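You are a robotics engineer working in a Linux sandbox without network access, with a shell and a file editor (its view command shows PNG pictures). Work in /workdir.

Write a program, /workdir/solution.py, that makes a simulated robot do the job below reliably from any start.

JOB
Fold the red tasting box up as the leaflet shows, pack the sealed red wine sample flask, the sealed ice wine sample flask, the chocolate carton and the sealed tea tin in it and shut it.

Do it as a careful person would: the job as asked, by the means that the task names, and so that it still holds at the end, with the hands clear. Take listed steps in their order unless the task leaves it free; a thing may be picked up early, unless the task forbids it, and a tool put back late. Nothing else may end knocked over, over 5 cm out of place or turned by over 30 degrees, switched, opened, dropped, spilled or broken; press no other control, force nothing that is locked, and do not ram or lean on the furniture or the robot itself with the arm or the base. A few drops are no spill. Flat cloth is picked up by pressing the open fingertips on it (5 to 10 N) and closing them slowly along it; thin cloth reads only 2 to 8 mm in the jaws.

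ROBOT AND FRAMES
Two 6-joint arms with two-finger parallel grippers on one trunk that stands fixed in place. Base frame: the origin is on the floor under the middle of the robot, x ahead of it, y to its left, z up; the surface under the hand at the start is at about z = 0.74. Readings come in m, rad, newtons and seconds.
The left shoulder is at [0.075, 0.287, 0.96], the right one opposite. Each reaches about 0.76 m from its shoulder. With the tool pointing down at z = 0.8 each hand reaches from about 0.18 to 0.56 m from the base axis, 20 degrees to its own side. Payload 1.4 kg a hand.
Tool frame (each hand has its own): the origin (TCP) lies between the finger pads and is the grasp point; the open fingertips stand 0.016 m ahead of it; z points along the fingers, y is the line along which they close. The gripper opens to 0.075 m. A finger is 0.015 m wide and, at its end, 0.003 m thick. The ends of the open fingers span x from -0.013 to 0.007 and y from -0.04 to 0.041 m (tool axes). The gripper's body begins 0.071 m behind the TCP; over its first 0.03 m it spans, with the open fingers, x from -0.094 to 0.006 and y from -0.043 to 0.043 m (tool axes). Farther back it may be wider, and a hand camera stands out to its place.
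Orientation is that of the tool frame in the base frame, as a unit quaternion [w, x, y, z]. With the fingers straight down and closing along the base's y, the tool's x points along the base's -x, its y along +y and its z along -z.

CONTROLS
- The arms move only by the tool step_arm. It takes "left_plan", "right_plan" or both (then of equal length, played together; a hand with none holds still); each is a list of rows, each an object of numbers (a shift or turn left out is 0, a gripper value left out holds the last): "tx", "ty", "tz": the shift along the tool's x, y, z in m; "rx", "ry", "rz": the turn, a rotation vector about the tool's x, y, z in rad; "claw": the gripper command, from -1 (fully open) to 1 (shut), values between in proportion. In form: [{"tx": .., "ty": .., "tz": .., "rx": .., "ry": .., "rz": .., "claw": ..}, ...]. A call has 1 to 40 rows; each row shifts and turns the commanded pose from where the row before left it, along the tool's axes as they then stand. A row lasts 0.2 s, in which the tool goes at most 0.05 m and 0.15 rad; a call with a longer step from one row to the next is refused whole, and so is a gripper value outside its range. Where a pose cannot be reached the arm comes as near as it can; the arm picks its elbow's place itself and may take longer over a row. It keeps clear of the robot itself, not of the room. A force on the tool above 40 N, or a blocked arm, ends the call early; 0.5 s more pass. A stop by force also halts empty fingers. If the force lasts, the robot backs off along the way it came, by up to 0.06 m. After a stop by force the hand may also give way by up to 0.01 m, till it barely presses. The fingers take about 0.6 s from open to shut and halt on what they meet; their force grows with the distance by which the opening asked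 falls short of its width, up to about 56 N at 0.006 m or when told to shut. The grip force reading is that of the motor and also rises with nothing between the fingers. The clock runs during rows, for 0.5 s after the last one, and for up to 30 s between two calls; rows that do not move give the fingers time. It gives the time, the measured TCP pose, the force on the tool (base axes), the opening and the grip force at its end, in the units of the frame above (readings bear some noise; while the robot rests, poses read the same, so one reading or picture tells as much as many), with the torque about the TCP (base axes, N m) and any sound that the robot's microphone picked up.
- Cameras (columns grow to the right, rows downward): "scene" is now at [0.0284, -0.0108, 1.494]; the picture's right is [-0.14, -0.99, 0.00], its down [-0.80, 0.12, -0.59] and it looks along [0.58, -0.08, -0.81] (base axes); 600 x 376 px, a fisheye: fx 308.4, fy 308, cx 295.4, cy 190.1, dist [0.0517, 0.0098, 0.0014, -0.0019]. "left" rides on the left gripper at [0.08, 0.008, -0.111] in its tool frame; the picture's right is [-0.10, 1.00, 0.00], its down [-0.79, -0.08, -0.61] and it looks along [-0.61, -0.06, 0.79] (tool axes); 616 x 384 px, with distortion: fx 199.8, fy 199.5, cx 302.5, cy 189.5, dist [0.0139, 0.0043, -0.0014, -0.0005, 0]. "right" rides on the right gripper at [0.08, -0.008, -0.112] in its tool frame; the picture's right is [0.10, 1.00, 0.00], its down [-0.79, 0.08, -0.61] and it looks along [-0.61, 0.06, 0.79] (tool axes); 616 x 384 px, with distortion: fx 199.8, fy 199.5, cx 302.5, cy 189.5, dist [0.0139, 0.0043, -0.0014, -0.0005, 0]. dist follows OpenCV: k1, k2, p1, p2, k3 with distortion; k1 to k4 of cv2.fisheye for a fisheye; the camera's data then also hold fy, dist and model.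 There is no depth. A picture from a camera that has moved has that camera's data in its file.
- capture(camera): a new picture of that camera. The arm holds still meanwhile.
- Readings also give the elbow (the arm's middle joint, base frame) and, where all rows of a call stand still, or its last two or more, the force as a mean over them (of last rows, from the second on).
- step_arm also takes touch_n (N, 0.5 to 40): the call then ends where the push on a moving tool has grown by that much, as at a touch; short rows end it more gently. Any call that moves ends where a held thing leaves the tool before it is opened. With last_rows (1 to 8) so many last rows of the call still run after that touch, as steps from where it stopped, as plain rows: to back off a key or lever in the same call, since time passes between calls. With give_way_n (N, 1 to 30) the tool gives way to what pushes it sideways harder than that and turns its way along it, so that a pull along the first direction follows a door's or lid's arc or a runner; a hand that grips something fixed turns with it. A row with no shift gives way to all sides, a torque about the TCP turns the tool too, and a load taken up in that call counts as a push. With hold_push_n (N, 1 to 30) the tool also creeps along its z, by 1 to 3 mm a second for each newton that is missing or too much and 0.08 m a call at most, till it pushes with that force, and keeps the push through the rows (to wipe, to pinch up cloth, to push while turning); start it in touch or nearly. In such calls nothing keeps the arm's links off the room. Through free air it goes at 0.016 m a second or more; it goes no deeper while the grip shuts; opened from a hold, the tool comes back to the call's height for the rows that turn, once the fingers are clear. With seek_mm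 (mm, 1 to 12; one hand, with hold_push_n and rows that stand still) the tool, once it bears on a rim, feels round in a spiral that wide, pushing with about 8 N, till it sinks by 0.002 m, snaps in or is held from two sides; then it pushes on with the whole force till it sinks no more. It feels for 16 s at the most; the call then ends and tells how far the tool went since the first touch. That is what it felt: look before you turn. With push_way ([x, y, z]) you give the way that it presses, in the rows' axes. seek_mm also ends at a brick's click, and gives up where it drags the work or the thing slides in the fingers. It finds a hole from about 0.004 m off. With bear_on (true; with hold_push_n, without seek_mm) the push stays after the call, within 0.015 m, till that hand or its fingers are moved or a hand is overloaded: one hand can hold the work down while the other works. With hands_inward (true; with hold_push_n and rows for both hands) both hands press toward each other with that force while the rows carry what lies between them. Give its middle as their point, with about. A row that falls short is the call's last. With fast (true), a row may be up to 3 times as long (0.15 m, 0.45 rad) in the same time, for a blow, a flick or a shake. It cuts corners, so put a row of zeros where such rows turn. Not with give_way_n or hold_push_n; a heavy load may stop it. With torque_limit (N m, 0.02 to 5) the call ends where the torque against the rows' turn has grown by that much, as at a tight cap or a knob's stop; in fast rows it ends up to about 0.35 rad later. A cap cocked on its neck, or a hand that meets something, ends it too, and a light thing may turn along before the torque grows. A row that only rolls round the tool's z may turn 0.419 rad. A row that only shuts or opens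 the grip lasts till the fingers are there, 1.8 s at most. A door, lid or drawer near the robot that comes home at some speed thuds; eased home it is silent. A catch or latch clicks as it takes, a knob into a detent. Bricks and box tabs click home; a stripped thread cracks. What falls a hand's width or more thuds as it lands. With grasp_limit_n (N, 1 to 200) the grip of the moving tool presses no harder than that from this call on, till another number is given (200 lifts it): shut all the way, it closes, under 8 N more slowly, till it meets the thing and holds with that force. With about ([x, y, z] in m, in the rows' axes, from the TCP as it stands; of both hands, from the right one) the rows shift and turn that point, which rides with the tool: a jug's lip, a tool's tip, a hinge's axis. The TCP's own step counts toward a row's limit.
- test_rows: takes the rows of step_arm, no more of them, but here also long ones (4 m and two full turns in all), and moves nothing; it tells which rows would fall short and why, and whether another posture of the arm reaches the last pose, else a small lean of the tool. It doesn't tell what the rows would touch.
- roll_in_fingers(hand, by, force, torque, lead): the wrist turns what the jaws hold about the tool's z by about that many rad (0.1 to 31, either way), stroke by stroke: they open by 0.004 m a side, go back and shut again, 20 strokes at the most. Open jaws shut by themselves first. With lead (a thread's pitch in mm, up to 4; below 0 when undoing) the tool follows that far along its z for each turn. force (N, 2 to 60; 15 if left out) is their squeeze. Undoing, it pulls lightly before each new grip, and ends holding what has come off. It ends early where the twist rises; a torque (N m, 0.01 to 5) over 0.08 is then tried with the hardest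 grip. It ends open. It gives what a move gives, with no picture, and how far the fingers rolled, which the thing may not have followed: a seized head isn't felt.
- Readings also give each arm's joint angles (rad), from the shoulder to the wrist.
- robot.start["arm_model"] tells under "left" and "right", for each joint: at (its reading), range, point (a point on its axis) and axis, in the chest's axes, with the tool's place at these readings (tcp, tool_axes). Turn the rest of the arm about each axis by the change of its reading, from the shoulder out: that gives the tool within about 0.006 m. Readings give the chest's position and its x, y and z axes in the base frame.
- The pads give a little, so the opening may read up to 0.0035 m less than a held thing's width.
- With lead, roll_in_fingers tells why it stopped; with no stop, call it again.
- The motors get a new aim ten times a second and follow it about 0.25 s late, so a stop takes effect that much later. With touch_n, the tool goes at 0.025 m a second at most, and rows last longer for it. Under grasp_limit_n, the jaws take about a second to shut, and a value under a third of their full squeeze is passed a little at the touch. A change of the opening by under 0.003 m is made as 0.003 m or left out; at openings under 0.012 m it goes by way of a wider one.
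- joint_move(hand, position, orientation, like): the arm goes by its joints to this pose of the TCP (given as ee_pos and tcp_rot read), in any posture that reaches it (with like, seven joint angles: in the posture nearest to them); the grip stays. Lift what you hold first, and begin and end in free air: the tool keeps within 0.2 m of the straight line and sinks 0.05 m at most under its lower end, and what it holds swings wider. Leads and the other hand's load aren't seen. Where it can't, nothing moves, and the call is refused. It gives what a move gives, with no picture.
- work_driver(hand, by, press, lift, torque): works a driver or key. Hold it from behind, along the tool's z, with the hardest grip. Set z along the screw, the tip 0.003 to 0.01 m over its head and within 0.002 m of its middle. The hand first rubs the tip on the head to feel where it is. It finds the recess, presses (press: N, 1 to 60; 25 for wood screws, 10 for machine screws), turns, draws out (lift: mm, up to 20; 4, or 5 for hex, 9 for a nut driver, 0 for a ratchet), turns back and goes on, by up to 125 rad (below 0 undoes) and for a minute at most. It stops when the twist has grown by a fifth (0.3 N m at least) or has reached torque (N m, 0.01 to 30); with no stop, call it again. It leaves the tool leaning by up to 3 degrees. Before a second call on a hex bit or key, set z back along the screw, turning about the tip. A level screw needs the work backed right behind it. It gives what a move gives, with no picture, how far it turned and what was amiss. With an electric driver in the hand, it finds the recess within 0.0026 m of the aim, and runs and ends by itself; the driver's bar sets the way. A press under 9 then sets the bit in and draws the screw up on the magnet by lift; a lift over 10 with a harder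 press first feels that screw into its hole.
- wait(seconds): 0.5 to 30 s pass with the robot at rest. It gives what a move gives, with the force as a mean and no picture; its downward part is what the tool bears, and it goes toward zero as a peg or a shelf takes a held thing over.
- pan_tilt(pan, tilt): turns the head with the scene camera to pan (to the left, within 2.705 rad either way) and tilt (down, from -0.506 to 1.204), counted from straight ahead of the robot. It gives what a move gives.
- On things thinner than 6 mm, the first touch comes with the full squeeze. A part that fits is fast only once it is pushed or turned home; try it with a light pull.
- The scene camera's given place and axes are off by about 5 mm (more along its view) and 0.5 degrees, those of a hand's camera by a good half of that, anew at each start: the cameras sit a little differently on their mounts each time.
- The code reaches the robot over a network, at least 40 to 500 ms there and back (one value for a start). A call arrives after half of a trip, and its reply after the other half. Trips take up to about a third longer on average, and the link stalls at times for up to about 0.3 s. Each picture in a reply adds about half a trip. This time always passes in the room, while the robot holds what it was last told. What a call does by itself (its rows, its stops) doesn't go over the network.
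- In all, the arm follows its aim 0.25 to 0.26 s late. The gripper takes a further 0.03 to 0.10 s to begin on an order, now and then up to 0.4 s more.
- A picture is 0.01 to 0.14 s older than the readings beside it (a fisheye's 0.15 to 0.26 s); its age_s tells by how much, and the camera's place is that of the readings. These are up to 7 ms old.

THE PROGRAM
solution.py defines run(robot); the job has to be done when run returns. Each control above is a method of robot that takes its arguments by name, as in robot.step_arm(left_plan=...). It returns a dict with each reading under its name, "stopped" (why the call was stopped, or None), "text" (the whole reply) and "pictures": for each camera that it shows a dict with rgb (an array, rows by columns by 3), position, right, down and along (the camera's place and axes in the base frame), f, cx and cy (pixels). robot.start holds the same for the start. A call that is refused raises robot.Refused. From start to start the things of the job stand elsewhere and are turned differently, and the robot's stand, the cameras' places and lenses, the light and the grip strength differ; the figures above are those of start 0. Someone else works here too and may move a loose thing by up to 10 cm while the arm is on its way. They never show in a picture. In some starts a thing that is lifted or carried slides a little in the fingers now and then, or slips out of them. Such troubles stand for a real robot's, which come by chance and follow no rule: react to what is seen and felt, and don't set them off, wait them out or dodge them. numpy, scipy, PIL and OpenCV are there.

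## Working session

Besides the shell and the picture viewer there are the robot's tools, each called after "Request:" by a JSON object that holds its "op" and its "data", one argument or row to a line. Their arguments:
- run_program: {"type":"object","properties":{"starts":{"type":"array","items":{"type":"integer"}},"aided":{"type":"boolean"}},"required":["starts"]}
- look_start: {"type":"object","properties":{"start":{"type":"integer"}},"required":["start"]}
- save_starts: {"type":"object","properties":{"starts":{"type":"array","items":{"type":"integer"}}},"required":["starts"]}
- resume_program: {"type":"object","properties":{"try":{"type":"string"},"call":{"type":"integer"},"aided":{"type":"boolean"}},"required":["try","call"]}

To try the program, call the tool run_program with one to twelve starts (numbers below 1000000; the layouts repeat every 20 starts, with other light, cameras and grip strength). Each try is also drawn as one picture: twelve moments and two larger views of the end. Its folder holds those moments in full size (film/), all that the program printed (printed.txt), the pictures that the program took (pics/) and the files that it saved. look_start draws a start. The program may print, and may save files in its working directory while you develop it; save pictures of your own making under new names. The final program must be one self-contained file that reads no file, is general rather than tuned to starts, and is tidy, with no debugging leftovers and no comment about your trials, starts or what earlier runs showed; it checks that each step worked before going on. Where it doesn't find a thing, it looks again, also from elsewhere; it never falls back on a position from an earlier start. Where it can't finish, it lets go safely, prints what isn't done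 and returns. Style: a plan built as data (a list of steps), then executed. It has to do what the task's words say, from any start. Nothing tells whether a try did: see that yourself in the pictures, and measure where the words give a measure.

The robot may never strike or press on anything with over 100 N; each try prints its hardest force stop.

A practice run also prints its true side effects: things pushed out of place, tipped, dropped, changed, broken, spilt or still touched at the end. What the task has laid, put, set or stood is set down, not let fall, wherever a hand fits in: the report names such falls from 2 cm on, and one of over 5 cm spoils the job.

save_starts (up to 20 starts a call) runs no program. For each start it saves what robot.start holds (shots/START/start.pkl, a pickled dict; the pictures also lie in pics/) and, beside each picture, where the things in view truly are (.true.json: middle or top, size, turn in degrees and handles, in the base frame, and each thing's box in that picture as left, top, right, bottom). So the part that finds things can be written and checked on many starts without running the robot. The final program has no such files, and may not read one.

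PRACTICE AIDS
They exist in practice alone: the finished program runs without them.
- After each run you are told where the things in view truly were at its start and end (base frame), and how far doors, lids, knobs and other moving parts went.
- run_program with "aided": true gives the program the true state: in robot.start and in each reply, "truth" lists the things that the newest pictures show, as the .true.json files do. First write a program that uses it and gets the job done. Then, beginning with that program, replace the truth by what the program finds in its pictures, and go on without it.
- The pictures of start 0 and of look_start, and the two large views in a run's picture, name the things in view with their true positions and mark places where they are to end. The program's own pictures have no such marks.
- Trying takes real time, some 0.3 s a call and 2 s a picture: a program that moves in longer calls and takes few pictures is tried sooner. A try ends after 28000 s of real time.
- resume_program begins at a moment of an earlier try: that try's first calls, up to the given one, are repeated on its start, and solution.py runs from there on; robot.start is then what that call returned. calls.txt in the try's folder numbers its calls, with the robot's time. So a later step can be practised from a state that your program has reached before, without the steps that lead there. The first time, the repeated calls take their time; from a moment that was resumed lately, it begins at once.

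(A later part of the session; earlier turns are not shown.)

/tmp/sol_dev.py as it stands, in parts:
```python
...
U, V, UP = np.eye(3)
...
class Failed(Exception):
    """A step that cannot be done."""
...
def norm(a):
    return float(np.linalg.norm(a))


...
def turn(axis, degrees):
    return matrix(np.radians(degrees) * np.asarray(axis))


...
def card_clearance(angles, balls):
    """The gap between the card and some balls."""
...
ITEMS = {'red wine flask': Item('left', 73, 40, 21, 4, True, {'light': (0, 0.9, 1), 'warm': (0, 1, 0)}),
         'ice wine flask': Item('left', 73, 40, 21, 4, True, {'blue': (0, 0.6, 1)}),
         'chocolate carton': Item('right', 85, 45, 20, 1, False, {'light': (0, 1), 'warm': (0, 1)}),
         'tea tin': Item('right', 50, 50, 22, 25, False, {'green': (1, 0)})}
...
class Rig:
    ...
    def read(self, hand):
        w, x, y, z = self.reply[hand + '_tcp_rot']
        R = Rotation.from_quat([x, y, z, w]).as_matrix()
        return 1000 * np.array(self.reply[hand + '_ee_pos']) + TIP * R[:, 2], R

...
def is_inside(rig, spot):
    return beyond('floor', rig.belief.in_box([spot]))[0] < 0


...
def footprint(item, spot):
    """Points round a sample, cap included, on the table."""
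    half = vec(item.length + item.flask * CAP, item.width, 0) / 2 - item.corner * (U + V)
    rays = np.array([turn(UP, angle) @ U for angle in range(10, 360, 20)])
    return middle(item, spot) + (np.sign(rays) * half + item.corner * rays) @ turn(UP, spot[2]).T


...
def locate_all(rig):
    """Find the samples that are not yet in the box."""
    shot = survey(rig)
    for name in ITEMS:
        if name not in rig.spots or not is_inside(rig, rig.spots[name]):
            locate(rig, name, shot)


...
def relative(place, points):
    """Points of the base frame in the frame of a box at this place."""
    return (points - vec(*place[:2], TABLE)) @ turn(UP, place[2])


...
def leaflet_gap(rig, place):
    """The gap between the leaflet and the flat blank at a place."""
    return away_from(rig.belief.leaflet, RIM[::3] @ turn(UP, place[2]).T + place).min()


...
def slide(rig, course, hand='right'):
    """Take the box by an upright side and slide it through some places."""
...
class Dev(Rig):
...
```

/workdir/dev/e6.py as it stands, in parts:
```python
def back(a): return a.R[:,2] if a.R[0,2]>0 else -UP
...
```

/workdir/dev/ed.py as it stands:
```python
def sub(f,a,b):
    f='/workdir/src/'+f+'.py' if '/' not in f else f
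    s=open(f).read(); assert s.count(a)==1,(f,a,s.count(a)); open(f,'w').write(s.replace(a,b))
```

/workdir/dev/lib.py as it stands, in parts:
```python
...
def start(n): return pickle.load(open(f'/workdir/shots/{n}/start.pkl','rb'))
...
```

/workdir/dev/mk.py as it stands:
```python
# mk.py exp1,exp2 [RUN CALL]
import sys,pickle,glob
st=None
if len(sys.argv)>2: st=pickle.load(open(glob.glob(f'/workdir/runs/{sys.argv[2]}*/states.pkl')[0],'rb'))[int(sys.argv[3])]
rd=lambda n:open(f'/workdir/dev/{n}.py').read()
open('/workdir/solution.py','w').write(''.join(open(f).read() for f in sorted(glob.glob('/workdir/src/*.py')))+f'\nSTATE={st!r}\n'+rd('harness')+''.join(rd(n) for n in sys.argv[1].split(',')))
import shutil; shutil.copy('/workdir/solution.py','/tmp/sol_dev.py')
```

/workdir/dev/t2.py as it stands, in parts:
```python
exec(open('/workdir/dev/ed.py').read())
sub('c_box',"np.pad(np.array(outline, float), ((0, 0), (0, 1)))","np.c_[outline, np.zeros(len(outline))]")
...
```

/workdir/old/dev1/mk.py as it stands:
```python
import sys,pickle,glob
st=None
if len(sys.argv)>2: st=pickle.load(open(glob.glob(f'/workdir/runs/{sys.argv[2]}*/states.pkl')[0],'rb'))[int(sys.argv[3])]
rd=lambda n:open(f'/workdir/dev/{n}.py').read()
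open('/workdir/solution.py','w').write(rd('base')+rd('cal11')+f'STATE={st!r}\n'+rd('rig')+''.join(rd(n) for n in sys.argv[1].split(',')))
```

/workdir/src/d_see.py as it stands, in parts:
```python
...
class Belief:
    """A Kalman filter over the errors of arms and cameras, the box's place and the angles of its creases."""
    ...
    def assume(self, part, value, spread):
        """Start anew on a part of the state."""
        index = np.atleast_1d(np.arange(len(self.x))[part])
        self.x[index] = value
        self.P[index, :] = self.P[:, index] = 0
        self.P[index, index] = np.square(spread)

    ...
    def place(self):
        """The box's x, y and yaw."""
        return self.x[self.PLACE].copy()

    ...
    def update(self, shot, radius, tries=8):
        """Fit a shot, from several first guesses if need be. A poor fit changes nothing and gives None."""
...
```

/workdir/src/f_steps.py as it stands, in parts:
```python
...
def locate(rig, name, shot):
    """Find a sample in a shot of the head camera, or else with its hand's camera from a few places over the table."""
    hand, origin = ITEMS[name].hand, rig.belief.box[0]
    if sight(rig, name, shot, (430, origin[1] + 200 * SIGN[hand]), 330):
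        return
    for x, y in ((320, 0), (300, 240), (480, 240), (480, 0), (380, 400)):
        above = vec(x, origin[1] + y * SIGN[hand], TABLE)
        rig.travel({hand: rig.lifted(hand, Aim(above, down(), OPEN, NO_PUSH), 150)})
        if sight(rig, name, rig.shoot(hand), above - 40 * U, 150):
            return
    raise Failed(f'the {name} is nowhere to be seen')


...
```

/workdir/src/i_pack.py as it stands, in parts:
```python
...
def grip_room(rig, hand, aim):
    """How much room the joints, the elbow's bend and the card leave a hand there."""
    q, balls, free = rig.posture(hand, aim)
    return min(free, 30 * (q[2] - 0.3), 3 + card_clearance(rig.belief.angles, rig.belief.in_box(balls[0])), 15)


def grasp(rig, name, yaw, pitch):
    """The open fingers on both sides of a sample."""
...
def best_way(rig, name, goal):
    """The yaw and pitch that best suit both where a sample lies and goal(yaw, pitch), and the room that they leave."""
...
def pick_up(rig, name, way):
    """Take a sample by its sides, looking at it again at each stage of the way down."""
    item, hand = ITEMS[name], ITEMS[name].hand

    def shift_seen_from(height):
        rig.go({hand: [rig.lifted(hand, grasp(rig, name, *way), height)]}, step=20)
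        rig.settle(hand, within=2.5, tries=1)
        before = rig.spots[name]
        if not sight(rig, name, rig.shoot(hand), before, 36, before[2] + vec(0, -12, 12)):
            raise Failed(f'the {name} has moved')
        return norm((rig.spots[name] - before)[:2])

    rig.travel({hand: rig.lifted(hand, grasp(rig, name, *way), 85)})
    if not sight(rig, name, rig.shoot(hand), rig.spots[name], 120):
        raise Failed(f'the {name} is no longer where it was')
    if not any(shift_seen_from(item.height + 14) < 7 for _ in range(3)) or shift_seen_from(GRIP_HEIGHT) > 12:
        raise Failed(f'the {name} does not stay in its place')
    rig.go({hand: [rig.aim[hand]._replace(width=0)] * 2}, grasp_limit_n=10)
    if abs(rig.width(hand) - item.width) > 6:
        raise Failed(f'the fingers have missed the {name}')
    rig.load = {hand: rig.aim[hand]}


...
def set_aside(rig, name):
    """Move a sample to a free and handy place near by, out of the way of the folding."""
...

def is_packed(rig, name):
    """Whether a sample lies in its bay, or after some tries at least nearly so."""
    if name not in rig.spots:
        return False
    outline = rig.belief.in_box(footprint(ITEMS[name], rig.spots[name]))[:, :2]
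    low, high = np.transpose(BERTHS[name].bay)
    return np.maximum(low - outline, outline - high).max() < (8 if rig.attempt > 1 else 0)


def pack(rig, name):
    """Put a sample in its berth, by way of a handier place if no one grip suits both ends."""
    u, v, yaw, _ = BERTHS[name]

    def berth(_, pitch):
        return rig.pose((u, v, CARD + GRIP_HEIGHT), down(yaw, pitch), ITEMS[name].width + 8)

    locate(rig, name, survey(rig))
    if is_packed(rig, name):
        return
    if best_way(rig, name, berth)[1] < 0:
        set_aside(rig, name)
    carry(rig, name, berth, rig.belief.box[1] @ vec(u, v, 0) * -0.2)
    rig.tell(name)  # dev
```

View /workdir/view/a.jpg

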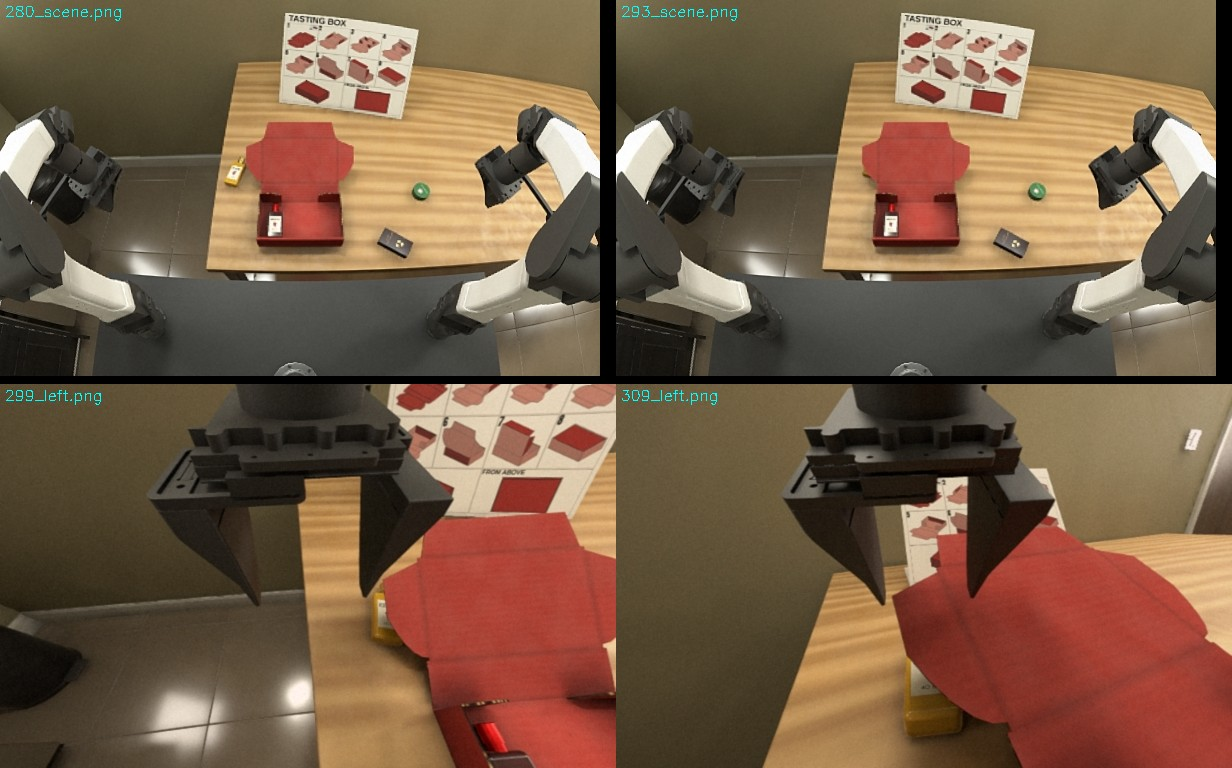

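```bash
cd /workdir && cat src/d_things.py; grep -n "^def \|^class " src/g_fold.py
```

```text
# ---------------------------------------------------------------- seeing the samples

# A sample: the hand that takes it; its body's length, width, height and corner radius; whether it is a flask, with
# a label and a cap; and how its body, the ground round it and its label rank in some tints.
Item = namedtuple('Item', 'hand length width height corner flask looks')
ITEMS = {'red wine flask': Item('left', 73, 40, 21, 4, True, {'light': (0, 0.9, 1), 'warm': (0, 1, 0)}),
         'ice wine flask': Item('left', 73, 40, 21, 4, True, {'blue': (0, 0.6, 1)}),
         'chocolate carton': Item('right', 85, 45, 20, 1, False, {'light': (0, 1), 'warm': (0, 1)}),
         'tea tin': Item('right', 50, 50, 22, 25, False, {'green': (1, 0)})}
CAP = 23
ALL_YAWS = range(0, 180, 12)
LIT_CARD = (150, 60, 50)


def ramp(value, low, high):
    return np.clip((value - low) / (high - low), 0, 1).astype(np.float32)


def tints(rgb):
    """Measures of colour, scaled so that a difference of one means next to nothing."""
    red, green, blue = np.moveaxis(rgb, -1, 0) + 12
    return {'light': np.log(red) / 0.2, 'warm': np.log(np.clip(red - blue, 25, 120) + 20) / 0.2,
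            'blue': np.log(np.clip(blue / green, 0.35, 0.9)) / 0.1,
            'green': np.log(np.clip(green / red, 0.85, 1.2)) / 0.07}


def outside(item, points):
    """How far points, given along and across a sample, lie outside its body."""
    over = np.abs(points[..., :2]) - vec(item.length, item.width) / 2 + item.corner
    return np.linalg.norm(np.maximum(over, 0), axis=-1) + np.minimum(over.max(-1), 0) - item.corner


def square(half, cell):
    """A level grid of points round the origin."""
    ticks = cell * np.arange(-(half // cell), half // cell + 1)
    return np.stack(np.meshgrid(ticks, ticks, [0.0], indexing='ij'), -1)[:, :, 0]


def seen_at(belief, shot, points):
    """The colours that a shot has at points of the base frame, and which of these it shows."""
    view, points = belief.view(shot)[0], belief.in_box(points)
    return sample(shot.rgb, view.project(points)), view.shows(points, belief.in_box(shot.balls(belief)))


def away_from(outline, points):
    """How far points lie outside a convex outline that is given by its bounds."""
    normals, offsets = outline
    return (points[..., :2] @ normals.T - offsets).max(-1)


def off_table(belief, points):
    """How far points lie beyond the table, whose near edge may be hidden by the robot's shelf."""
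    return np.minimum(away_from(belief.table, points), away_from(belief.table, points + 70 * U))


def survey_table(belief, shot):
    """The bounds of the table's top, and of what the leaflet takes up or hides of it."""
    def largest_patch(mask, least):
        mask = cv2.morphologyEx((mask & shown).astype(np.uint8), cv2.MORPH_OPEN, np.ones((least, least)))
        _, labels, stats, _ = cv2.connectedComponentsWithStats(mask)
        areas = np.r_[0, stats[1:, cv2.CC_STAT_AREA]]
        if areas.max() < 600:
            raise Failed('the table and the leaflet are not to be made out')
        return bounds(points[labels == areas.argmax()])

    points = vec(550, -100, TABLE) + square(600, 4)
    rgb, shown = seen_at(belief, shot, points)
    card = is_card(rgb)
    wood = np.median(rgb[shown & ~card & (np.abs(belief.in_box(points) - 50 * U) < 230).all(-1)], 0)
    red, green, blue = np.moveaxis(rgb, -1, 0) + 1
    pale = blue / red > min(wood[2] / wood[0] + 0.25, 0.85)
    top = card | ((red > 0.75 * wood[0]) & (red - blue > 0.5 * (wood[0] - wood[2])))
    return largest_patch(top, 9), largest_patch(pale & (green > 0.75 * wood[1]) & (points[..., 0] > 500), 2)


def match_item(belief, shot, item, top, span, cell, yaws):
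    """The score, x, y and yaw of the best match for a sample, within span of a point at the height of its top."""
    points = top + square(span + 66, cell)
    rgb, shown = seen_at(belief, shot, points)
    if not item.flask:
        rgb[(rgb[..., 1] < 0.42 * rgb[..., 0]) & (rgb[..., 0] > 20)] = LIT_CARD
    maps = tints(rgb)
    shown &= (away_from(belief.leaflet, points) > 30) & (off_table(belief, points) < 45)
    shown = (shown & ((maps['green'] < 1.3) | (rgb[..., 1] < 60) | ('green' in item.looks))).astype(np.float32)
    on_table = off_table(belief, top + square(span, cell)) < 12
    origin, axes = belief.box
    eye, patch, best = origin + axes @ belief.view(shot)[0].eye - top, square(66, cell), (0, *top[:2], 0)
    for yaw in yaws:
        R = turn(UP, yaw)
        body = np.min([outside(item, (patch + (patch - eye) * depth / eye[2]) @ R)
                       for depth in np.linspace(2 * item.flask, item.height - 2 * item.flask, 3)], 0)
        inside = ramp(body, cell / 2, -cell / 2)
        label = ramp((np.abs(patch @ R)[..., :2] - [22.5, 15.5]).max(-1), cell / 2, -cell / 2) * item.flask
        parts = [inside - label, ramp(body, 9, 7) - inside] + [label] * item.flask

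        def sums(image):
            return np.array([cv2.matchTemplate(image * shown, part / part.sum(), cv2.TM_CCORR) for part in parts])

        visible, score = np.maximum(sums(1), 0.05), 0
        for tint, ranks in item.looks.items():
            means, squares = sums(maps[tint]) / visible, sums(maps[tint] ** 2) / visible
            spread = np.sqrt(np.maximum(squares.mean(0) - means.mean(0) ** 2, 0) + 1)
            score = score + np.tensordot((ranks - np.mean(ranks)) / np.std(ranks), means, 1) / spread
        score *= on_table * ramp(visible.min(0), 0.3, 0.6) / len(parts) / len(item.looks)
        _, score, _, (column, row) = cv2.minMaxLoc(score)
        best = max(best, (score, *(top[:2] + cell * (vec(row, column) - span // cell)), yaw))
    return best


def cap_evidence(belief, shot, item, spot):
    """Above 0 if a flask's cap seems to be at the end that its yaw points to: it differs from its flanks."""
    patch = np.mgrid[44:58:2, -5:6:2, 0:1].reshape(3, -1).T
    contrast = []
    for yaw in (spot[2], spot[2] + 180):
        points = (patch + V * vec(0, 16, -16)[:, None, None]) @ turn(UP, yaw).T
        middle, *flanks = np.log(seen_at(belief, shot, points + vec(*spot[:2], TABLE + item.height / 2))[0] + 10)
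        contrast.append(min(np.abs(middle - flank).mean() + 3 * (middle - flank).std(-1).mean() for flank in flanks))
    return contrast[0] - contrast[1]


def find_item(belief, shot, item, near, span, lift=0, yaws=ALL_YAWS):
    """The x, y and yaw of a sample's body, if the shot shows it within span of a place and this high over the table."""
    top = vec(*near[:2], TABLE + lift + item.height)
    is_round = item.length == item.width
    _, *top[:2], yaw = match_item(belief, shot, item, top, span, 3, [0] if is_round else yaws)
    score, *spot = match_item(belief, shot, item, top, 9, 1, [0] if is_round else yaw + np.arange(-12, 13, 1.5))
    return vec(*spot) if score > 0.4 else None


3:class Hold:
31:class Side:
64:def take_position(rig, side, hold):
73:def prise(rig, side, hold, push=12):
97:def overfold(rig, side, hold, to, seconds):
115:def raise_side(rig, hand):
132:def pinching(direction, flip):
138:def on_side(hand, angle, u, height, pitch):
145:def slide(rig, course, hand='right'):
169:def slide_to_bench(rig):
180:def fold_ear(rig, hand, end):
221:def tip_tray(rig, wall, ways, squeeze, end_x):
268:def expect_square(rig):
273:def astride_front(rig, hand, v, z, width):
277:def roll_front(rig, hand):
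322:def close_front(rig, hand):
353:def is_rolled(rig):
358:def is_latched(rig):
```

```bash
cd /workdir && sed -n 138,180p src/g_fold.py; sed -n 221,270p src/g_fold.py; echo; for d in runs/073_* runs/058_* runs/056_* runs/051_* runs/050_*; do sed -n '/== .* pack the red/,$p' $d/out.txt | grep -E '^way|MISHAP' | sed -E 's/way \(np.float64\([-0-9.]*\), (-?[0-9]+)\) (.*)/\2/; s/#[0-9]+ MISHAP the (...).*(moved|longer|missed|down|put|place).*/[\1 \2]/; s/#[0-9]+ MISHAP a move.*/[cut]/' | tr '\n' ' ' | cut -c1-150; echo " $(basename $d)"; done
```

```text
def on_side(hand, angle, u, height, pitch):
    """The place and tool axes of a hand that pinches the side next to it, which stands at this angle."""
    s = SIGN[hand]
    R, shift = placed({hand + ' side': angle})[hand + ' side']
    return R @ vec(u, s * (106 + height), 0) + shift, R @ pinching(-s * (90 + pitch), -s)


def slide(rig, course, hand='right'):
    """Take the box by an upright side and slide it through some places."""
    def grip(pitch, place, width=0, height=31, lift=0):
        point, R = on_side(hand, rig.belief.angles[hand + ' side'], 0, height, pitch)
        return Aim(vec(*place[:2], TABLE + lift) + turn(UP, place[2]) @ point, turn(UP, place[2]) @ R, width, NO_PUSH)

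    def room(pitch):
        return min(20, *(rig.posture(hand, grip(pitch, place, 24, 66))[2] for place in (rig.belief.place, *course)))

    pitch = max((0, -10, 10, -20, -30), key=room)
    rig.travel({hand: grip(pitch, rig.belief.place, 24, 66), OTHER[hand]: rest(OTHER[hand])})
    rig.check(hand)
    start, end = rig.belief.place, course[-1]
    rig.go({hand: [grip(pitch, start, 24, 56), grip(pitch, start, 24)]}, step=15)
    rig.settle(hand, within=2.5, tries=1)
    rig.pinch({hand: grip(pitch, start)})
    rig.go({hand: [grip(pitch, place, lift=2) for place in course]}, step=12, swing=0.07)
    rig.settle(hand, within=3)
    rig.go({hand: [grip(pitch, end, 20)] * 3 + [grip(pitch, end, 20, 85)]})
    rig.belief.assume(Belief.PLACE, end, 1)
    rig.check(hand, 6)
    rig.tell('slid')  # dev


def slide_to_bench(rig):
    course, rig.course = rig.course[1:], rig.course[-1:] * 2
    slide(rig, course)


# For the ears at each end: the u at which they are pinched, by the hand's yaw, and the least angle at which they have
# to stay. A back ear that is not square would dig into the back wall.
EAR_GRIPS = {'back': {0: 104, 180: 110}, 'front': {0: -104, 180: -92}}
EAR_RESTS = {'back': 86.5, 'front': 74}


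def fold_ear(rig, hand, end):
def tip_tray(rig, wall, ways, squeeze, end_x):
    """Take the tray by both sides and tip it onto a wall, so that the table folds that wall up.
    Of the ways to do it, the first that leaves the arms room is taken."""
    hinge, out, x = PANELS[wall].hinge, PANELS[wall].out, rig.belief.box[0][0]

    def grip(hand, way, tilt, width=0, lift=0, push=0, base=0):
        _, pitch, lean, crease_x, there = way
        place, R = on_side(hand, rig.belief.angles[hand + ' side'] if width else lean, 25 * out[0], 31 + lift, pitch)
        tipped = turn(np.cross(UP, out), tilt)
        place = hinge + tipped @ (place - hinge)
        place[0] += base + (crease_x - x - hinge[0] - base) * (1 - cos(min(tilt, there))) / (1 - cos(there))
        return rig.pose(place, tipped @ R, width, force=-push * UP)

    def both(stages, **options):
        rig.go({h: [grip(h, way, *stage) for stage in stages] for h in HANDS}, **options)

    def room(way):
        stages = [(0, 24, 35), *zip(np.linspace(0, way[0], 7)), (way[0], 0, 0, 3),
                  (0, 0, 0, 0, moved), (0, 20, 0, 0, moved)]
        postures = [[rig.posture(h, grip(h, way, *stage)) for h in HANDS] for stage in stages]
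        return min(min(6, left[2], right[2], clearance(left[1], right[1]) - 7) for left, right in postures)

    shifts = end_x - x - np.arange(0, 100, 2)
    moved = next((shift for shift in shifts if leaflet_gap(rig, rig.belief.place + shift * U) > 4), 0)
    way = max(ways, key=room)
    angle = way[0]
    rig.say('tip', way, round(room(way)), round(moved))  # dev
    rig.travel({h: grip(h, way, 0, 24, 35) for h in HANDS})
    rig.check('left')
    rig.look('right')
    both([(0, 24, 25), (0, 24)], step=15)
    rig.settle(*HANDS, within=2.5, tries=1)
    tilts = np.linspace(0, angle, 15)
    rig.pinch({h: grip(h, way, 0) for h in HANDS}, grasp_limit_n=min(squeeze + 8 * rig.attempt, 200))
    both([(a, 0, 0, -0.5) for a in tilts] + [(angle, 0, 0, 3)])
    rig.wait(5)
    both([(a, 0, 0, 0, moved) for a in [*tilts[::-1], 0]] + [(0, 20, 0, 0, moved)] * 3)
    both([(0, 20, 40, 0, moved)], grasp_limit_n=200)
    rig.belief.x[Belief.PLACE] += rig.belief.box[1] @ U * moved
    rig.belief.expect(wall, 36, 6)


# The stages of the roll: the front wall's angle, the inner wall's to it, the hand's lean, the grip's width, the push.
ROLLING = [(0, 0, -5, 0, 0), (60, 8, -15, 0, 1), (80, 22, -20, 20, 1.5), (90, 35, -25, 44, 2), (92, 60, -25, 44, 3),
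           (92, 90, -20, 44, 4), (91, 115, -10, 40, 4), (90, 140, 0, 32, 3)]


def expect_square(rig):
    for crease in (*lineage('inner wall'), *lineage('left front ear'), *lineage('right front ear')):
        rig.belief.expect(crease, 90, 1)

2 2 -4 2 [ice moved] -9 -9 [ice put] #297 MISHAP the box does not look as it should #303 MISHAP the box does not look as it should #309 MISHAP the box
 073_start162
3 3 11 11 4 4 8 8 
 073_start164
3 3 12 12 4 4 8 8 
 073_start167
0 0 8 8 4 4 -3 15 8 
 073_start169
2 2 10 10 4 4 8 8 
 073_start173
3 3 1 1 3 3 8 8 
 073_start179
2 2 [red down] 2 2 10 10 3 3 8 8 
 058_start121
0 15 2 10 10 4 4 8 8 
 058_start133
2 2 12 12 4 4 8 8 
 058_start134
0 15 2 10 10 3 3 8 8 
 058_start153
2 2 11 11 3 3 8 8 [cut] 8 8 
 056_start80
2 2 6 6 4 4 8 8 
 056_start82
2 2 7 7 [cut] 8 8 4 4 8 8 
 056_start83
2 2 [cut] 11 11 3 3 8 8 #370 MISHAP the right hand cannot reach [167. -35. 172.] 
 056_start93
2 2 11 11 3 3 8 8 
 051_start60
2 2 10 10 4 4 8 8 
 051_start65
0 0 10 10 4 4 8 8 
 051_start66
2 2 12 12 4 4 8 8 
 051_start67
2 2 12 12 4 4 8 8 [tea down] 8 8 
 051_start68
0 0 8 8 3 3 -1 15 8 [fin missed] #329 MISHAP the left hand cannot reach the left wing #339 MISHAP the left hand cannot reach the left wing #349 MISHAP
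 051_start69
2 2 11 11 4 4 8 8 
 051_start71
2 2 12 12 4 4 8 8 
 051_start74
2 2 11 11 3 3 8 8 
 051_start75
2 2 12 12 4 4 8 8 
 051_start76
-1 14 2 12 12 4 4 8 8 #422 MISHAP something is in the way of the left hand #428 MISHAP the box does not look as it should #434 MISHAP the box does not
 051_start77
2 2 11 11 4 4 8 8 
 051_start78
 050_start40
2 2 10 10 4 4 8 8 
 050_start41
2 2 [red down] 2 2 7 7 4 4 8 8 
 050_start42
2 2 8 8 4 4 8 8 
 050_start43
2 2 11 11 4 4 8 8 #334 MISHAP the right hand cannot reach [182. -52. 160.] 
 050_start44
 050_start49
2 2 11 11 3 3 [cho down] 3 3 8 8 
 050_start50
2 2 11 11 4 4 [cho down] 4 4 [cho down] 4 4 [cho down] 4 4 [cho down] 
 050_start51
2 2 10 10 4 4 8 8 
 050_start52
0 15 2 10 10 4 4 8 8 
 050_start53
 050_start54
-1 14 [red down] -1 14 [red down] -1 14 [red down] -1 14 [red down] 
 050_start57
```

```bash
cd /workdir && cp src/i_pack.py old/i_pack_073.py && cat > /tmp/ed15.py <<'EOF'
exec(open('/workdir/dev/ed.py').read())
sub('g_fold','''    """Take the box by an upright side and slide it through some places."""
''','''    """Take the box by an upright side and slide it through some places, with the samples that are in it."""
''')
sub('g_fold','''    rig.belief.assume(Belief.PLACE, end, 1)
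''','''    rig.spots.update({name: end + turn(UP, end[2] - start[2]) @ (spot - start)
                      for name, spot in rig.spots.items() if is_inside(rig, spot)})
    rig.belief.assume(Belief.PLACE, end, 1)
''')
sub('f_steps','''    """Find a sample in a shot of the head camera, or else with its hand's camera from a few places over the table."""
''','''    """Find a sample in a shot of the head camera, or else with its hand's camera from a few places over the table.
    From the last of these it sees under the open lid."""
''')
sub('f_steps','''    for x, y in ((320, 0), (300, 240), (480, 240), (480, 0), (380, 400)):
''','''    for x, y, span in (320, 0, 150), (300, 240, 150), (480, 240, 150), (480, 0, 150), (380, 400, 150), (480, 370, 300):
''')
sub('f_steps','above - 40 * U, 150)','above - 40 * U, span)')
sub('i_pack','''    item, hand = ITEMS[name], ITEMS[name].hand

    def shift_seen_from(height):
''','''    item, hand, planned = ITEMS[name], ITEMS[name].hand, rig.spots[name]

    def shift_seen_from(height):
        if norm((rig.spots[name] - planned)[:2]) > 15 and grip_room(rig, hand, grasp(rig, name, *way)) < 0:
            raise Failed(f'the {name} has been moved to an awkward place')
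''')
sub('i_pack','''def is_packed(rig, name):
''','''def room_over(rig, name, place, height=130):
    """The gap between a sample, with the air over it up to this height, and the card of a box at this place."""
    outline = relative(place, footprint(ITEMS[name], rig.spots[name]))
    balls = [(u, v, z, 0) for u, v, _ in outline for z in range(10, height, 12)]
    return card_clearance(rig.belief.angles, np.array(balls))


def is_covered(rig, name):
    """Whether the lid or a wall keeps the hand from a sample on the table."""
    return (not is_inside(rig, rig.spots[name]) and room_over(rig, name, rig.belief.place) < 30
            and best_way(rig, name, partial(grasp, rig, name))[1] < -2)


def uncover(rig, name):
    """Slide the tray away from a sample, set that aside, and slide the tray back."""
    locate_all(rig)
    home, loose = rig.belief.place, [other for other, spot in rig.spots.items() if not is_inside(rig, spot)]

    def merit(shift):
        gaps = [room_over(rig, other, home + part * shift, 25) for other in loose for part in (0.5, 1)]
        room = min(10, room_over(rig, name, home + shift) - 35, leaflet_gap(rig, home + shift), *gaps)
        return room - norm(shift / [10, 20, 5])

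    slide(rig, [home + max(np.mgrid[-30:31:15, -120:121:20, -20:21:10].reshape(3, -1).T, key=merit)])
    set_aside(rig, name)
    slide(rig, [home])


def is_packed(rig, name):
''')
sub('i_pack','''    if best_way(rig, name, berth)[1] < 0:
''','''    if is_covered(rig, name):
        uncover(rig, name)
    elif best_way(rig, name, berth)[1] < 0:
''')
EOF
python3 /tmp/ed15.py; grep -n -A3 "def place" src/d_see.py; grep -n "" runs/073_start162/calls.txt | sed -n 286,295p | cut -c1-110
```

```text
105:    def place(self):
106-        """The box's x, y and yaw."""
107-        return self.x[self.PLACE].copy()
108-
286:286 532.0 s step_arm
287:287 532.8 s step_arm
288:288 534.5 s step_arm
289:289 536.5 s step_arm
290:290 538.3 s step_arm
291:291 538.4 s capture
292:292 540.3 s step_arm
293:293 541.1 s step_arm
294:294 541.9 s joint_move
295:295 542.7 s joint_move
```

```bash
cd /workdir && python3 dev/mk.py e9 073_start162 271 && cat > /tmp/c2.py <<'EOF'
import os,time; os.makedirs('/tmp/c',exist_ok=True); os.chdir('/tmp/c')
_n,__name__=__name__,'<run_path>'; exec(compile(open('/tmp/sol_dev.py').read(),'solution.py','exec')); __name__=_n
np.set_printoptions(suppress=True,precision=0)
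g=Dev(None); print(g.spots, g.belief.place)
def locate_all(r): pass
def set_aside(r,n): print(' room after',round(best_way(r,n,partial(grasp,r,n))[1]),'over',round(room_over(r,n,r.belief.place)),end=' ')
def slide(r,c): print('slide',c[0],end=' '); r.belief.x[60:63]=c[0]
for name,ps in (('ice wine flask',((177,125,163),(149,186,163),(150,165,0),(170,95,10),(220,120,-20),(130,140,0),(0,135,0),(0,145,0),(90,140,20))),('tea tin',((170,-130,0),(140,-160,0),(200,-175,0),(20,-137,0))),('chocolate carton',((170,-150,60),(0,-150,80),(-100,-90,90),(-95,-60,90)))):
    keep=g.spots[name]
    for p in ps:
        g.spots[name]=g.belief.place+p; t=time.time()
        print(name[:3],p,'over',round(room_over(g,name,g.belief.place)),'room',round(best_way(g,name,partial(grasp,g,name))[1]),end=' ')
        if is_covered(g,name): uncover(g,name)
        print(round(time.time()-t,1),'s')
    g.spots[name]=keep
EOF
python3 /tmp/c2.py
```

```text
{'red wine flask': array([338.,  54.,   0.]), 'ice wine flask': array([524., 115., 344.]), 'chocolate carton': array([ 283., -258.,   58.]), 'tea tin': array([ 440., -361.,    0.])} [348. -10.  -0.]
ice (177, 125, 163) over 3 room -9 slide [333. -70. -10.]  room after 11 over 45 slide [348. -10.  -0.] 4.3 s
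ice (149, 186, 163) over 11 room -5 slide [348. -50.  -0.]  room after 12 over 50 slide [348. -10.  -0.] 3.7 s
ice (150, 165, 0) over 17 room -8 slide [348. -30. -10.]  room after 14 over 52 slide [348. -10.  -0.] 3.7 s
ice (170, 95, 10) over 1 room -9 slide [363. -90. -10.]  room after 11 over 48 slide [348. -10.  -0.] 4.4 s
ice (220, 120, -20) over 0 room -10 slide [348. -70. -10.]  room after 11 over 54 slide [348. -10.  -0.] 4.9 s
ice (130, 140, 0) over 3 room -4 slide [333. -50. -10.]  room after 13 over 46 slide [348. -10.  -0.] 3.9 s
ice (0, 135, 0) over 9 room 5 0.7 s
ice (0, 145, 0) over 19 room -5 slide [348. -50.  -0.]  room after 15 over 59 slide [348. -10.  -0.] 2.8 s
ice (90, 140, 20) over 2 room -1 0.9 s
tea (170, -130, 0) over 1 room 11 8.3 s
tea (140, -160, 0) over 1 room 14 6.3 s
tea (200, -175, 0) over 7 room 15 9.4 s
tea (20, -137, 0) over 6 room 15 4.1 s
cho (170, -150, 60) over 4 room -3 slide [333.  50.  10.]  room after 14 over 45 slide [348. -10.  -0.] 4.2 s
cho (0, -150, 80) over 0 room 13 0.6 s
cho (-100, -90, 90) over 11 room -1 0.7 s
cho (-95, -60, 90) over 6 room 4 0.7 s
```

```bash
cd /workdir && cat > /tmp/ed16.py <<'EOF'
exec(open('/workdir/dev/ed.py').read())
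sub('i_pack','''    return (not is_inside(rig, rig.spots[name]) and room_over(rig, name, rig.belief.place) < 30
            and best_way(rig, name, partial(grasp, rig, name))[1] < -2)
''','''    room = np.inf if is_inside(rig, rig.spots[name]) else room_over(rig, name, rig.belief.place)
    return room < 10 or (room < 30 and best_way(rig, name, partial(grasp, rig, name))[1] < -2)
''')
EOF
python3 /tmp/ed16.py; python3 dev/mk.py e9 073_start162 253; for n in 164 167 169 173 179; do echo "-- $n"; sed -n '/== .* fold the left wing/,$p' runs/073_start$n/out.txt | grep -E '^(left wing|right wing|tuck) |\[lid|drawn|pinch|shut_lid l 1' | sed -E 's/ (FW|IW|LFE|RFE|LS|RS|WT|LBE|RBE)=[0-9]+//g; s/t=[0-9]+ //' | cut -c1-140; done
```

```text
-- 164
left wing 116 (45, 42) 144.0 35
#312 pinch l 161,120,84 e -2,-2,-5 F 2,-1,0 w1 | BW=34 LW=34 B350,-1,741,-1,0
#323 [lid,left wing] est BW=39 L=14 LW=86 B346,0,-3 | true LW=86 B353,-3,741,-3,0
right wing 132 (45, 42) 152.0 25
#329 pinch r 144,-124,98 e -2,0,-4 F 2,0,-1 w1 | L=15 LW=86 RW=25 B353,-3,741,-3,0
#340 [lid,right wing] est BW=41 L=19 LW=86 RW=90 B346,-1,-3 | true LW=86 RW=90 B353,-3,741,-3,0
tuck 131 (45, 10) 110.0 20
#347 pinch r 134,-16,182 e 1,-1,0 F 2,0,0 w1 | BW=52 L=21 LW=86 RW=90 T=7 B353,-3,741,-3,0
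#358 [lid,tuck] est BW=41 L=19 LW=85 RW=90 T=63 B346,0,-2 | true LW=86 RW=90 B353,-2,741,-2,0
#364 shut_lid l 151,5,121 e 0,-5,5 F 1,-1,1 w75 | BW=41 L=18 LW=86 RW=90 T=62 B353,-3,741,-2,0
#368 [drawn] est BW=93 L=43 LW=85 RW=90 T=63 B347,-1,-2 | true BW=90 L=46 LW=86 RW=90 T=62 B353,-3,741,-2,0
#381 [lid,tuck,left wing,right wing] est BW=89 L=91 LW=89 RW=93 T=76 B333,0,-2 | true BW=88 L=93 LW=88 RW=90 T=87
-- 167
left wing 116 (45, 42) 142.0 35
#323 pinch l 161,120,84 e -3,-2,-4 F 2,0,-1 w1 | BW=35 LW=34 B342,-2,741,0,0
#334 [lid,left wing] est BW=40 L=18 LW=83 B342,1,0 | true LW=84 B342,-3,741,-1,0
left wing 140 (45, 42) 152.0 83
#340 pinch l 125,106,112 e -2,1,-2 F 1,0,0 w1 | L=17 LW=83 B341,-2,741,0,0
#351 [lid,left wing] est BW=41 L=18 LW=89 B341,0,0 | true LW=90 B341,-4,741,-1,0
right wing 132 (45, 42) 150.0 20
#358 pinch r 139,-126,102 e 0,-1,-4 F 2,-1,0 w1 | L=21 LW=90 RW=20 T=-6 B342,-4,741,0,0
#369 [lid,right wing] est BW=40 L=19 LW=88 RW=87 B342,0,1 | true LW=90 RW=89 B343,-3,741,0,0
tuck 131 (45, 15) 110.0 30
#375 pinch r 134,-17,177 e 1,-2,-4 F 1,0,1 w1 | L=24 LW=90 RW=89 T=15 B343,-3,741,0,0
#386 [lid,tuck] est BW=40 L=20 LW=88 RW=87 T=64 B343,1,1 | true LW=90 RW=89 B343,-2,741,1,0
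#392 shut_lid l 152,11,115 e 0,1,1 F 0,2,2 w75 | BW=41 L=19 LW=90 RW=89 T=65 B343,-2,741,1,0
#395 [drawn] est BW=91 L=45 LW=88 RW=87 T=66 B342,1,1 | true BW=90 L=46 LW=90 RW=89 T=65 B343,-2,741,1,0
#408 [lid,tuck,left wing,right wing] est BW=91 L=89 LW=92 RW=90 T=78 B327,1,3 | true BW=90 L=92 LW=90 RW=89 T=88
-- 169
left wing 116 (45, 42) 144.0 40
#343 pinch l 161,118,84 e -3,-3,-4 F 1,0,-2 w1 | BW=34 LW=40 B346,-2,741,0,0
#354 [lid,left wing] est BW=40 L=18 LW=85 B342,-3,-1 | true BW=40 L=18 LW=86 B346,-2,741,-1,0
left wing 140 (45, 42) 152.0 85
#360 pinch l 127,104,111 e 0,0,-2 F 1,0,0 w1 | BW=39 L=19 LW=85 B346,-2,741,-1,0
#371 [lid,left wing] est BW=41 L=17 LW=88 B341,-4,-1 | true BW=40 L=19 LW=90 B345,-3,741,-1,0
right wing 132 (45, 42) 152.0 15
#378 pinch r 142,-125,98 e 0,0,-6 F 2,0,0 w1 | L=19 LW=90 RW=16 T=-6 B346,-3,741,0,0
#389 [lid,right wing] est BW=41 L=17 LW=88 RW=89 B342,-4,0 | true BW=42 LW=90 RW=91 B346,-2,741,0,0
tuck 131 (45, 15) 110.0 25
#396 pinch r 136,-17,183 e 2,-2,1 F 2,0,0 w1 | L=22 LW=90 RW=91 T=11 B346,-2,741,0,0
#407 [lid,tuck] est BW=41 L=17 LW=88 RW=89 T=66 B341,-1,0 | true BW=41 LW=90 RW=91 B345,0,741,0,0
#413 shut_lid l 154,5,114 e 1,-5,0 F 0,0,1 w75 | BW=41 L=17 LW=90 RW=91 T=65 B346,0,741,0,0
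#417 [drawn] est BW=92 L=45 LW=88 RW=89 T=66 B341,-2,0 | true BW=90 L=46 LW=90 RW=91 T=65 B346,0,741,0,0
#430 [lid,tuck,left wing,right wing] est BW=88 L=91 LW=92 RW=93 T=77 B329,0,0 | true BW=88 L=91 LW=90 RW=91 T=88 B333,1,741,0,0
-- 173
left wing 116 (45, 42) 140.0 30
#315 pinch l 161,121,83 e -3,-1,-4 F 0,-1,0 w1 | BW=35 LW=29 B335,-5,741,-1,0
#326 [lid,left wing] est BW=40 L=18 LW=83 B343,-4,-1 | true LW=84 B336,-6,741,-2,0
left wing 140 (45, 42) 152.0 83
#332 pinch l 126,105,112 e 0,0,-2 F 1,1,0 w1 | L=18 LW=83 B336,-6,741,-2,0
#343 [lid,left wing] est BW=41 L=17 LW=87 B342,-5,-1 | true BW=40 LW=89 B335,-7,741,-1,0
right wing 140 (50, 47) 152.0 40
#350 pinch r 131,-119,104 e -2,1,-7 F 1,0,-1 w1 | L=15 LW=89 RW=40 T=-6 B336,-7,741,-1,0
#361 [lid,right wing] est BW=40 L=16 LW=87 RW=86 B342,-5,-1 | true BW=40 LW=89 RW=88 B335,-6,741,-2,0
tuck 131 (45, 15) 110.0 30
#367 pinch r 138,-16,172 e 0,-1,-8 F 1,-1,0 w1 | BW=46 L=24 LW=89 RW=88 T=14 B335,-6,741,-2,0
#378 [lid,tuck] est BW=41 L=21 LW=87 RW=87 T=63 B341,-4,-2 | true LW=89 RW=88 B334,-5,741,-2,0
#384 shut_lid l 147,8,117 e -1,-2,1 F 0,-1,1 w75 | BW=41 L=21 LW=89 RW=88 T=63 B334,-5,741,-2,0
#387 [drawn] est BW=92 L=47 LW=87 RW=87 T=63 B341,-3,-2 | true BW=90 L=48 LW=89 RW=88 T=63 B334,-5,741,-2,0
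#400 [lid,tuck,left wing,right wing] est BW=88 L=91 LW=81 RW=94 T=76 B329,-3,-1 | true BW=88 L=94 LW=89 RW=88 T=86
-- 179
left wing 116 (45, 42) 142.0 35
#328 pinch l 160,121,84 e -3,0,-5 F -5,0,0 w1 | BW=35 LW=35 B340,2,741,-1,0
#339 [lid,left wing] est BW=41 L=16 LW=83 B343,-1,-1 | true BW=40 LW=84 B340,1,741,-1,0
left wing 140 (45, 42) 152.0 83
#346 pinch l 127,105,112 e 0,0,-2 F -1,1,0 w1 | BW=40 L=16 LW=83 B340,1,741,-1,0
#357 [lid,left wing] est BW=42 L=17 LW=87 B342,-2,-1 | true LW=89 B340,1,741,0,0
right wing 132 (45, 42) 150.0 15
#364 pinch r 140,-125,102 e 1,0,-4 F 1,-1,0 w1 | L=18 RW=16 T=-6 B340,0,741,0,0
#375 [lid,right wing] est BW=41 L=17 LW=87 RW=87 B343,-2,0 | true LW=89 RW=90 B340,1,741,0,0
tuck 131 (45, 15) 110.0 25
#381 pinch r 137,-17,177 e 2,-2,-4 F 2,0,0 w1 | L=22 LW=89 RW=90 T=10 B340,1,741,0,0
#392 [lid,tuck] est BW=41 L=18 LW=87 RW=88 T=65 B342,0,-1 | true BW=41 LW=89 RW=90 B339,3,741,-1,0
#398 shut_lid l 152,8,118 e 1,-2,3 F 0,0,-1 w75 | BW=41 L=19 LW=89 RW=90 T=65 B339,2,741,-1,0
#402 [drawn] est BW=91 L=47 LW=87 RW=88 T=65 B341,-1,-1 | true BW=90 L=48 LW=89 RW=90 T=65 B339,2,741,0,0
#415 [lid,tuck,left wing,right wing] est BW=91 L=89 LW=90 RW=91 T=79 B327,0,0 | true BW=90 L=92 LW=89 RW=90 T=88
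```

Request:
{"op": "resume_program", "data": {
  "try": "073_start162",
  "call": 253,
  "aided": true
}}

```text
start 162: the program ran to its end; ended at 993 s after 236 calls; force stops 0; side effects: none; picture: runs/074_start162/film.png
truly, at the start (base frame, m): red tasting box middle [0.442, -0.083, 0.741], turned -101.0 degrees; sealed red wine sample flask middle [0.314, 0.188, 0.75], turned -87.0 degrees; red tasting box inside top [0.443, -0.084, 0.742], turned -101.0 degrees; sealed ice wine sample flask middle [0.504, 0.173, 0.75], turned -106.0 degrees; chocolate carton middle [0.282, -0.258, 0.75], turned -32.0 degrees; sealed tea tin middle [0.434, -0.36, 0.751], turned 26.0 degrees; red tasting box left front ear middle [0.377, 0.063, 0.741], turned to -0.0 degrees (shut 90.0, open 0.0); red tasting box right front ear middle [0.327, -0.195, 0.741], turned to -0.0 degrees (shut 90.0, open 0.0); red tasting box right side middle [0.417, -0.213, 0.741], turned to 0.0 degrees (shut 90.0, open 0.0); red tasting box inner wall middle [0.298, -0.055, 0.741], turned to -0.0 degrees (shut 90.0, open 0.0); red tasting box wall top middle [0.325, -0.061, 0.741], turned to -0.0 degrees (shut 90.0, open 0.0); red tasting box front wall middle [0.353, -0.066, 0.741], turned to -0.0 degrees (shut 90.0, open 0.0); red tasting box left side middle [0.467, 0.046, 0.741], turned to 0.0 degrees (shut 90.0, open 0.0); red tasting box right back ear middle [0.505, -0.23, 0.741], turned to 0.0 degrees (shut 90.0, open 0.0); red tasting box left back ear middle [0.555, 0.029, 0.741], turned to 0.0 degrees (shut 90.0, open 0.0); red tasting box back wall middle [0.531, -0.101, 0.741], turned to -0.0 degrees (shut 90.0, open 0.0)
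truly, at the end (base frame, m): red tasting box middle [0.327, -0.003, 0.741], turned -90.0 degrees; red tasting box right lid wing middle [0.33, -0.106, 0.774], turned to 89.4 degrees (shut 90.0, open 0.0); red tasting box left lid wing middle [0.328, 0.099, 0.774], turned to 89.4 degrees (shut 90.0, open 0.0); red tasting box right side middle [0.327, -0.109, 0.767], turned to 89.5 degrees (shut 90.0, open 0.0); red tasting box left side middle [0.326, 0.103, 0.767], turned to 89.5 degrees (shut 90.0, open 0.0); red tasting box left front ear middle [0.264, 0.073, 0.767], turned to 89.6 degrees (shut 90.0, open 0.0); red tasting box right front ear middle [0.265, -0.081, 0.767], turned to 89.6 degrees (shut 90.0, open 0.0); red tasting box lid middle [0.332, -0.003, 0.793], turned to 91.9 degrees (shut 90.0, open 0.0); red tasting box wall top middle [0.264, -0.004, 0.793], turned to 93.7 degrees (shut 90.0, open 0.0); red tasting box lid flap middle [0.27, -0.004, 0.772], turned to 87.9 degrees (shut 90.0, open 0.0); red tasting box inner wall middle [0.267, -0.004, 0.767], turned to 85.5 degrees (shut 90.0, open 0.0); red tasting box front wall middle [0.262, -0.004, 0.767], turned to 89.5 degrees (shut 90.0, open 0.0); red tasting box back wall middle [0.392, -0.003, 0.767], turned to 87.7 degrees (shut 90.0, open 0.0)
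truly, parts that move: red tasting box left front ear turns from 90 (shut) to 0 (open) degrees: -0 at the start, -2.9 to 150.2 on the way, 89.6 at the end; red tasting box right front ear turns from 90 (shut) to 0 (open) degrees: -0 at the start, -3.4 to 148.8 on the way, 89.6 at the end; red tasting box right side turns from 90 (shut) to 0 (open) degrees: 0 at the start, 0 to 139.2 on the way, 89.5 at the end; red tasting box inner wall turns from 90 (shut) to 0 (open) degrees: -0 at the start, -0 to 102.9 on the way, 85.5 at the end; red tasting box wall top turns from 90 (shut) to 0 (open) degrees: -0 at the start, -0 to 102.6 on the way, 93.7 at the end; red tasting box front wall turns from 90 (shut) to 0 (open) degrees: -0 at the start, -0 to 90.5 on the way, 89.5 at the end; red tasting box left side turns from 90 (shut) to 0 (open) degrees: 0 at the start, 0 to 138.9 on the way, 89.5 at the end; red tasting box right back ear turns from 90 (shut) to 0 (open) degrees: 0 at the start, -3.4 to 149.2 on the way, 89.5 at the end
```

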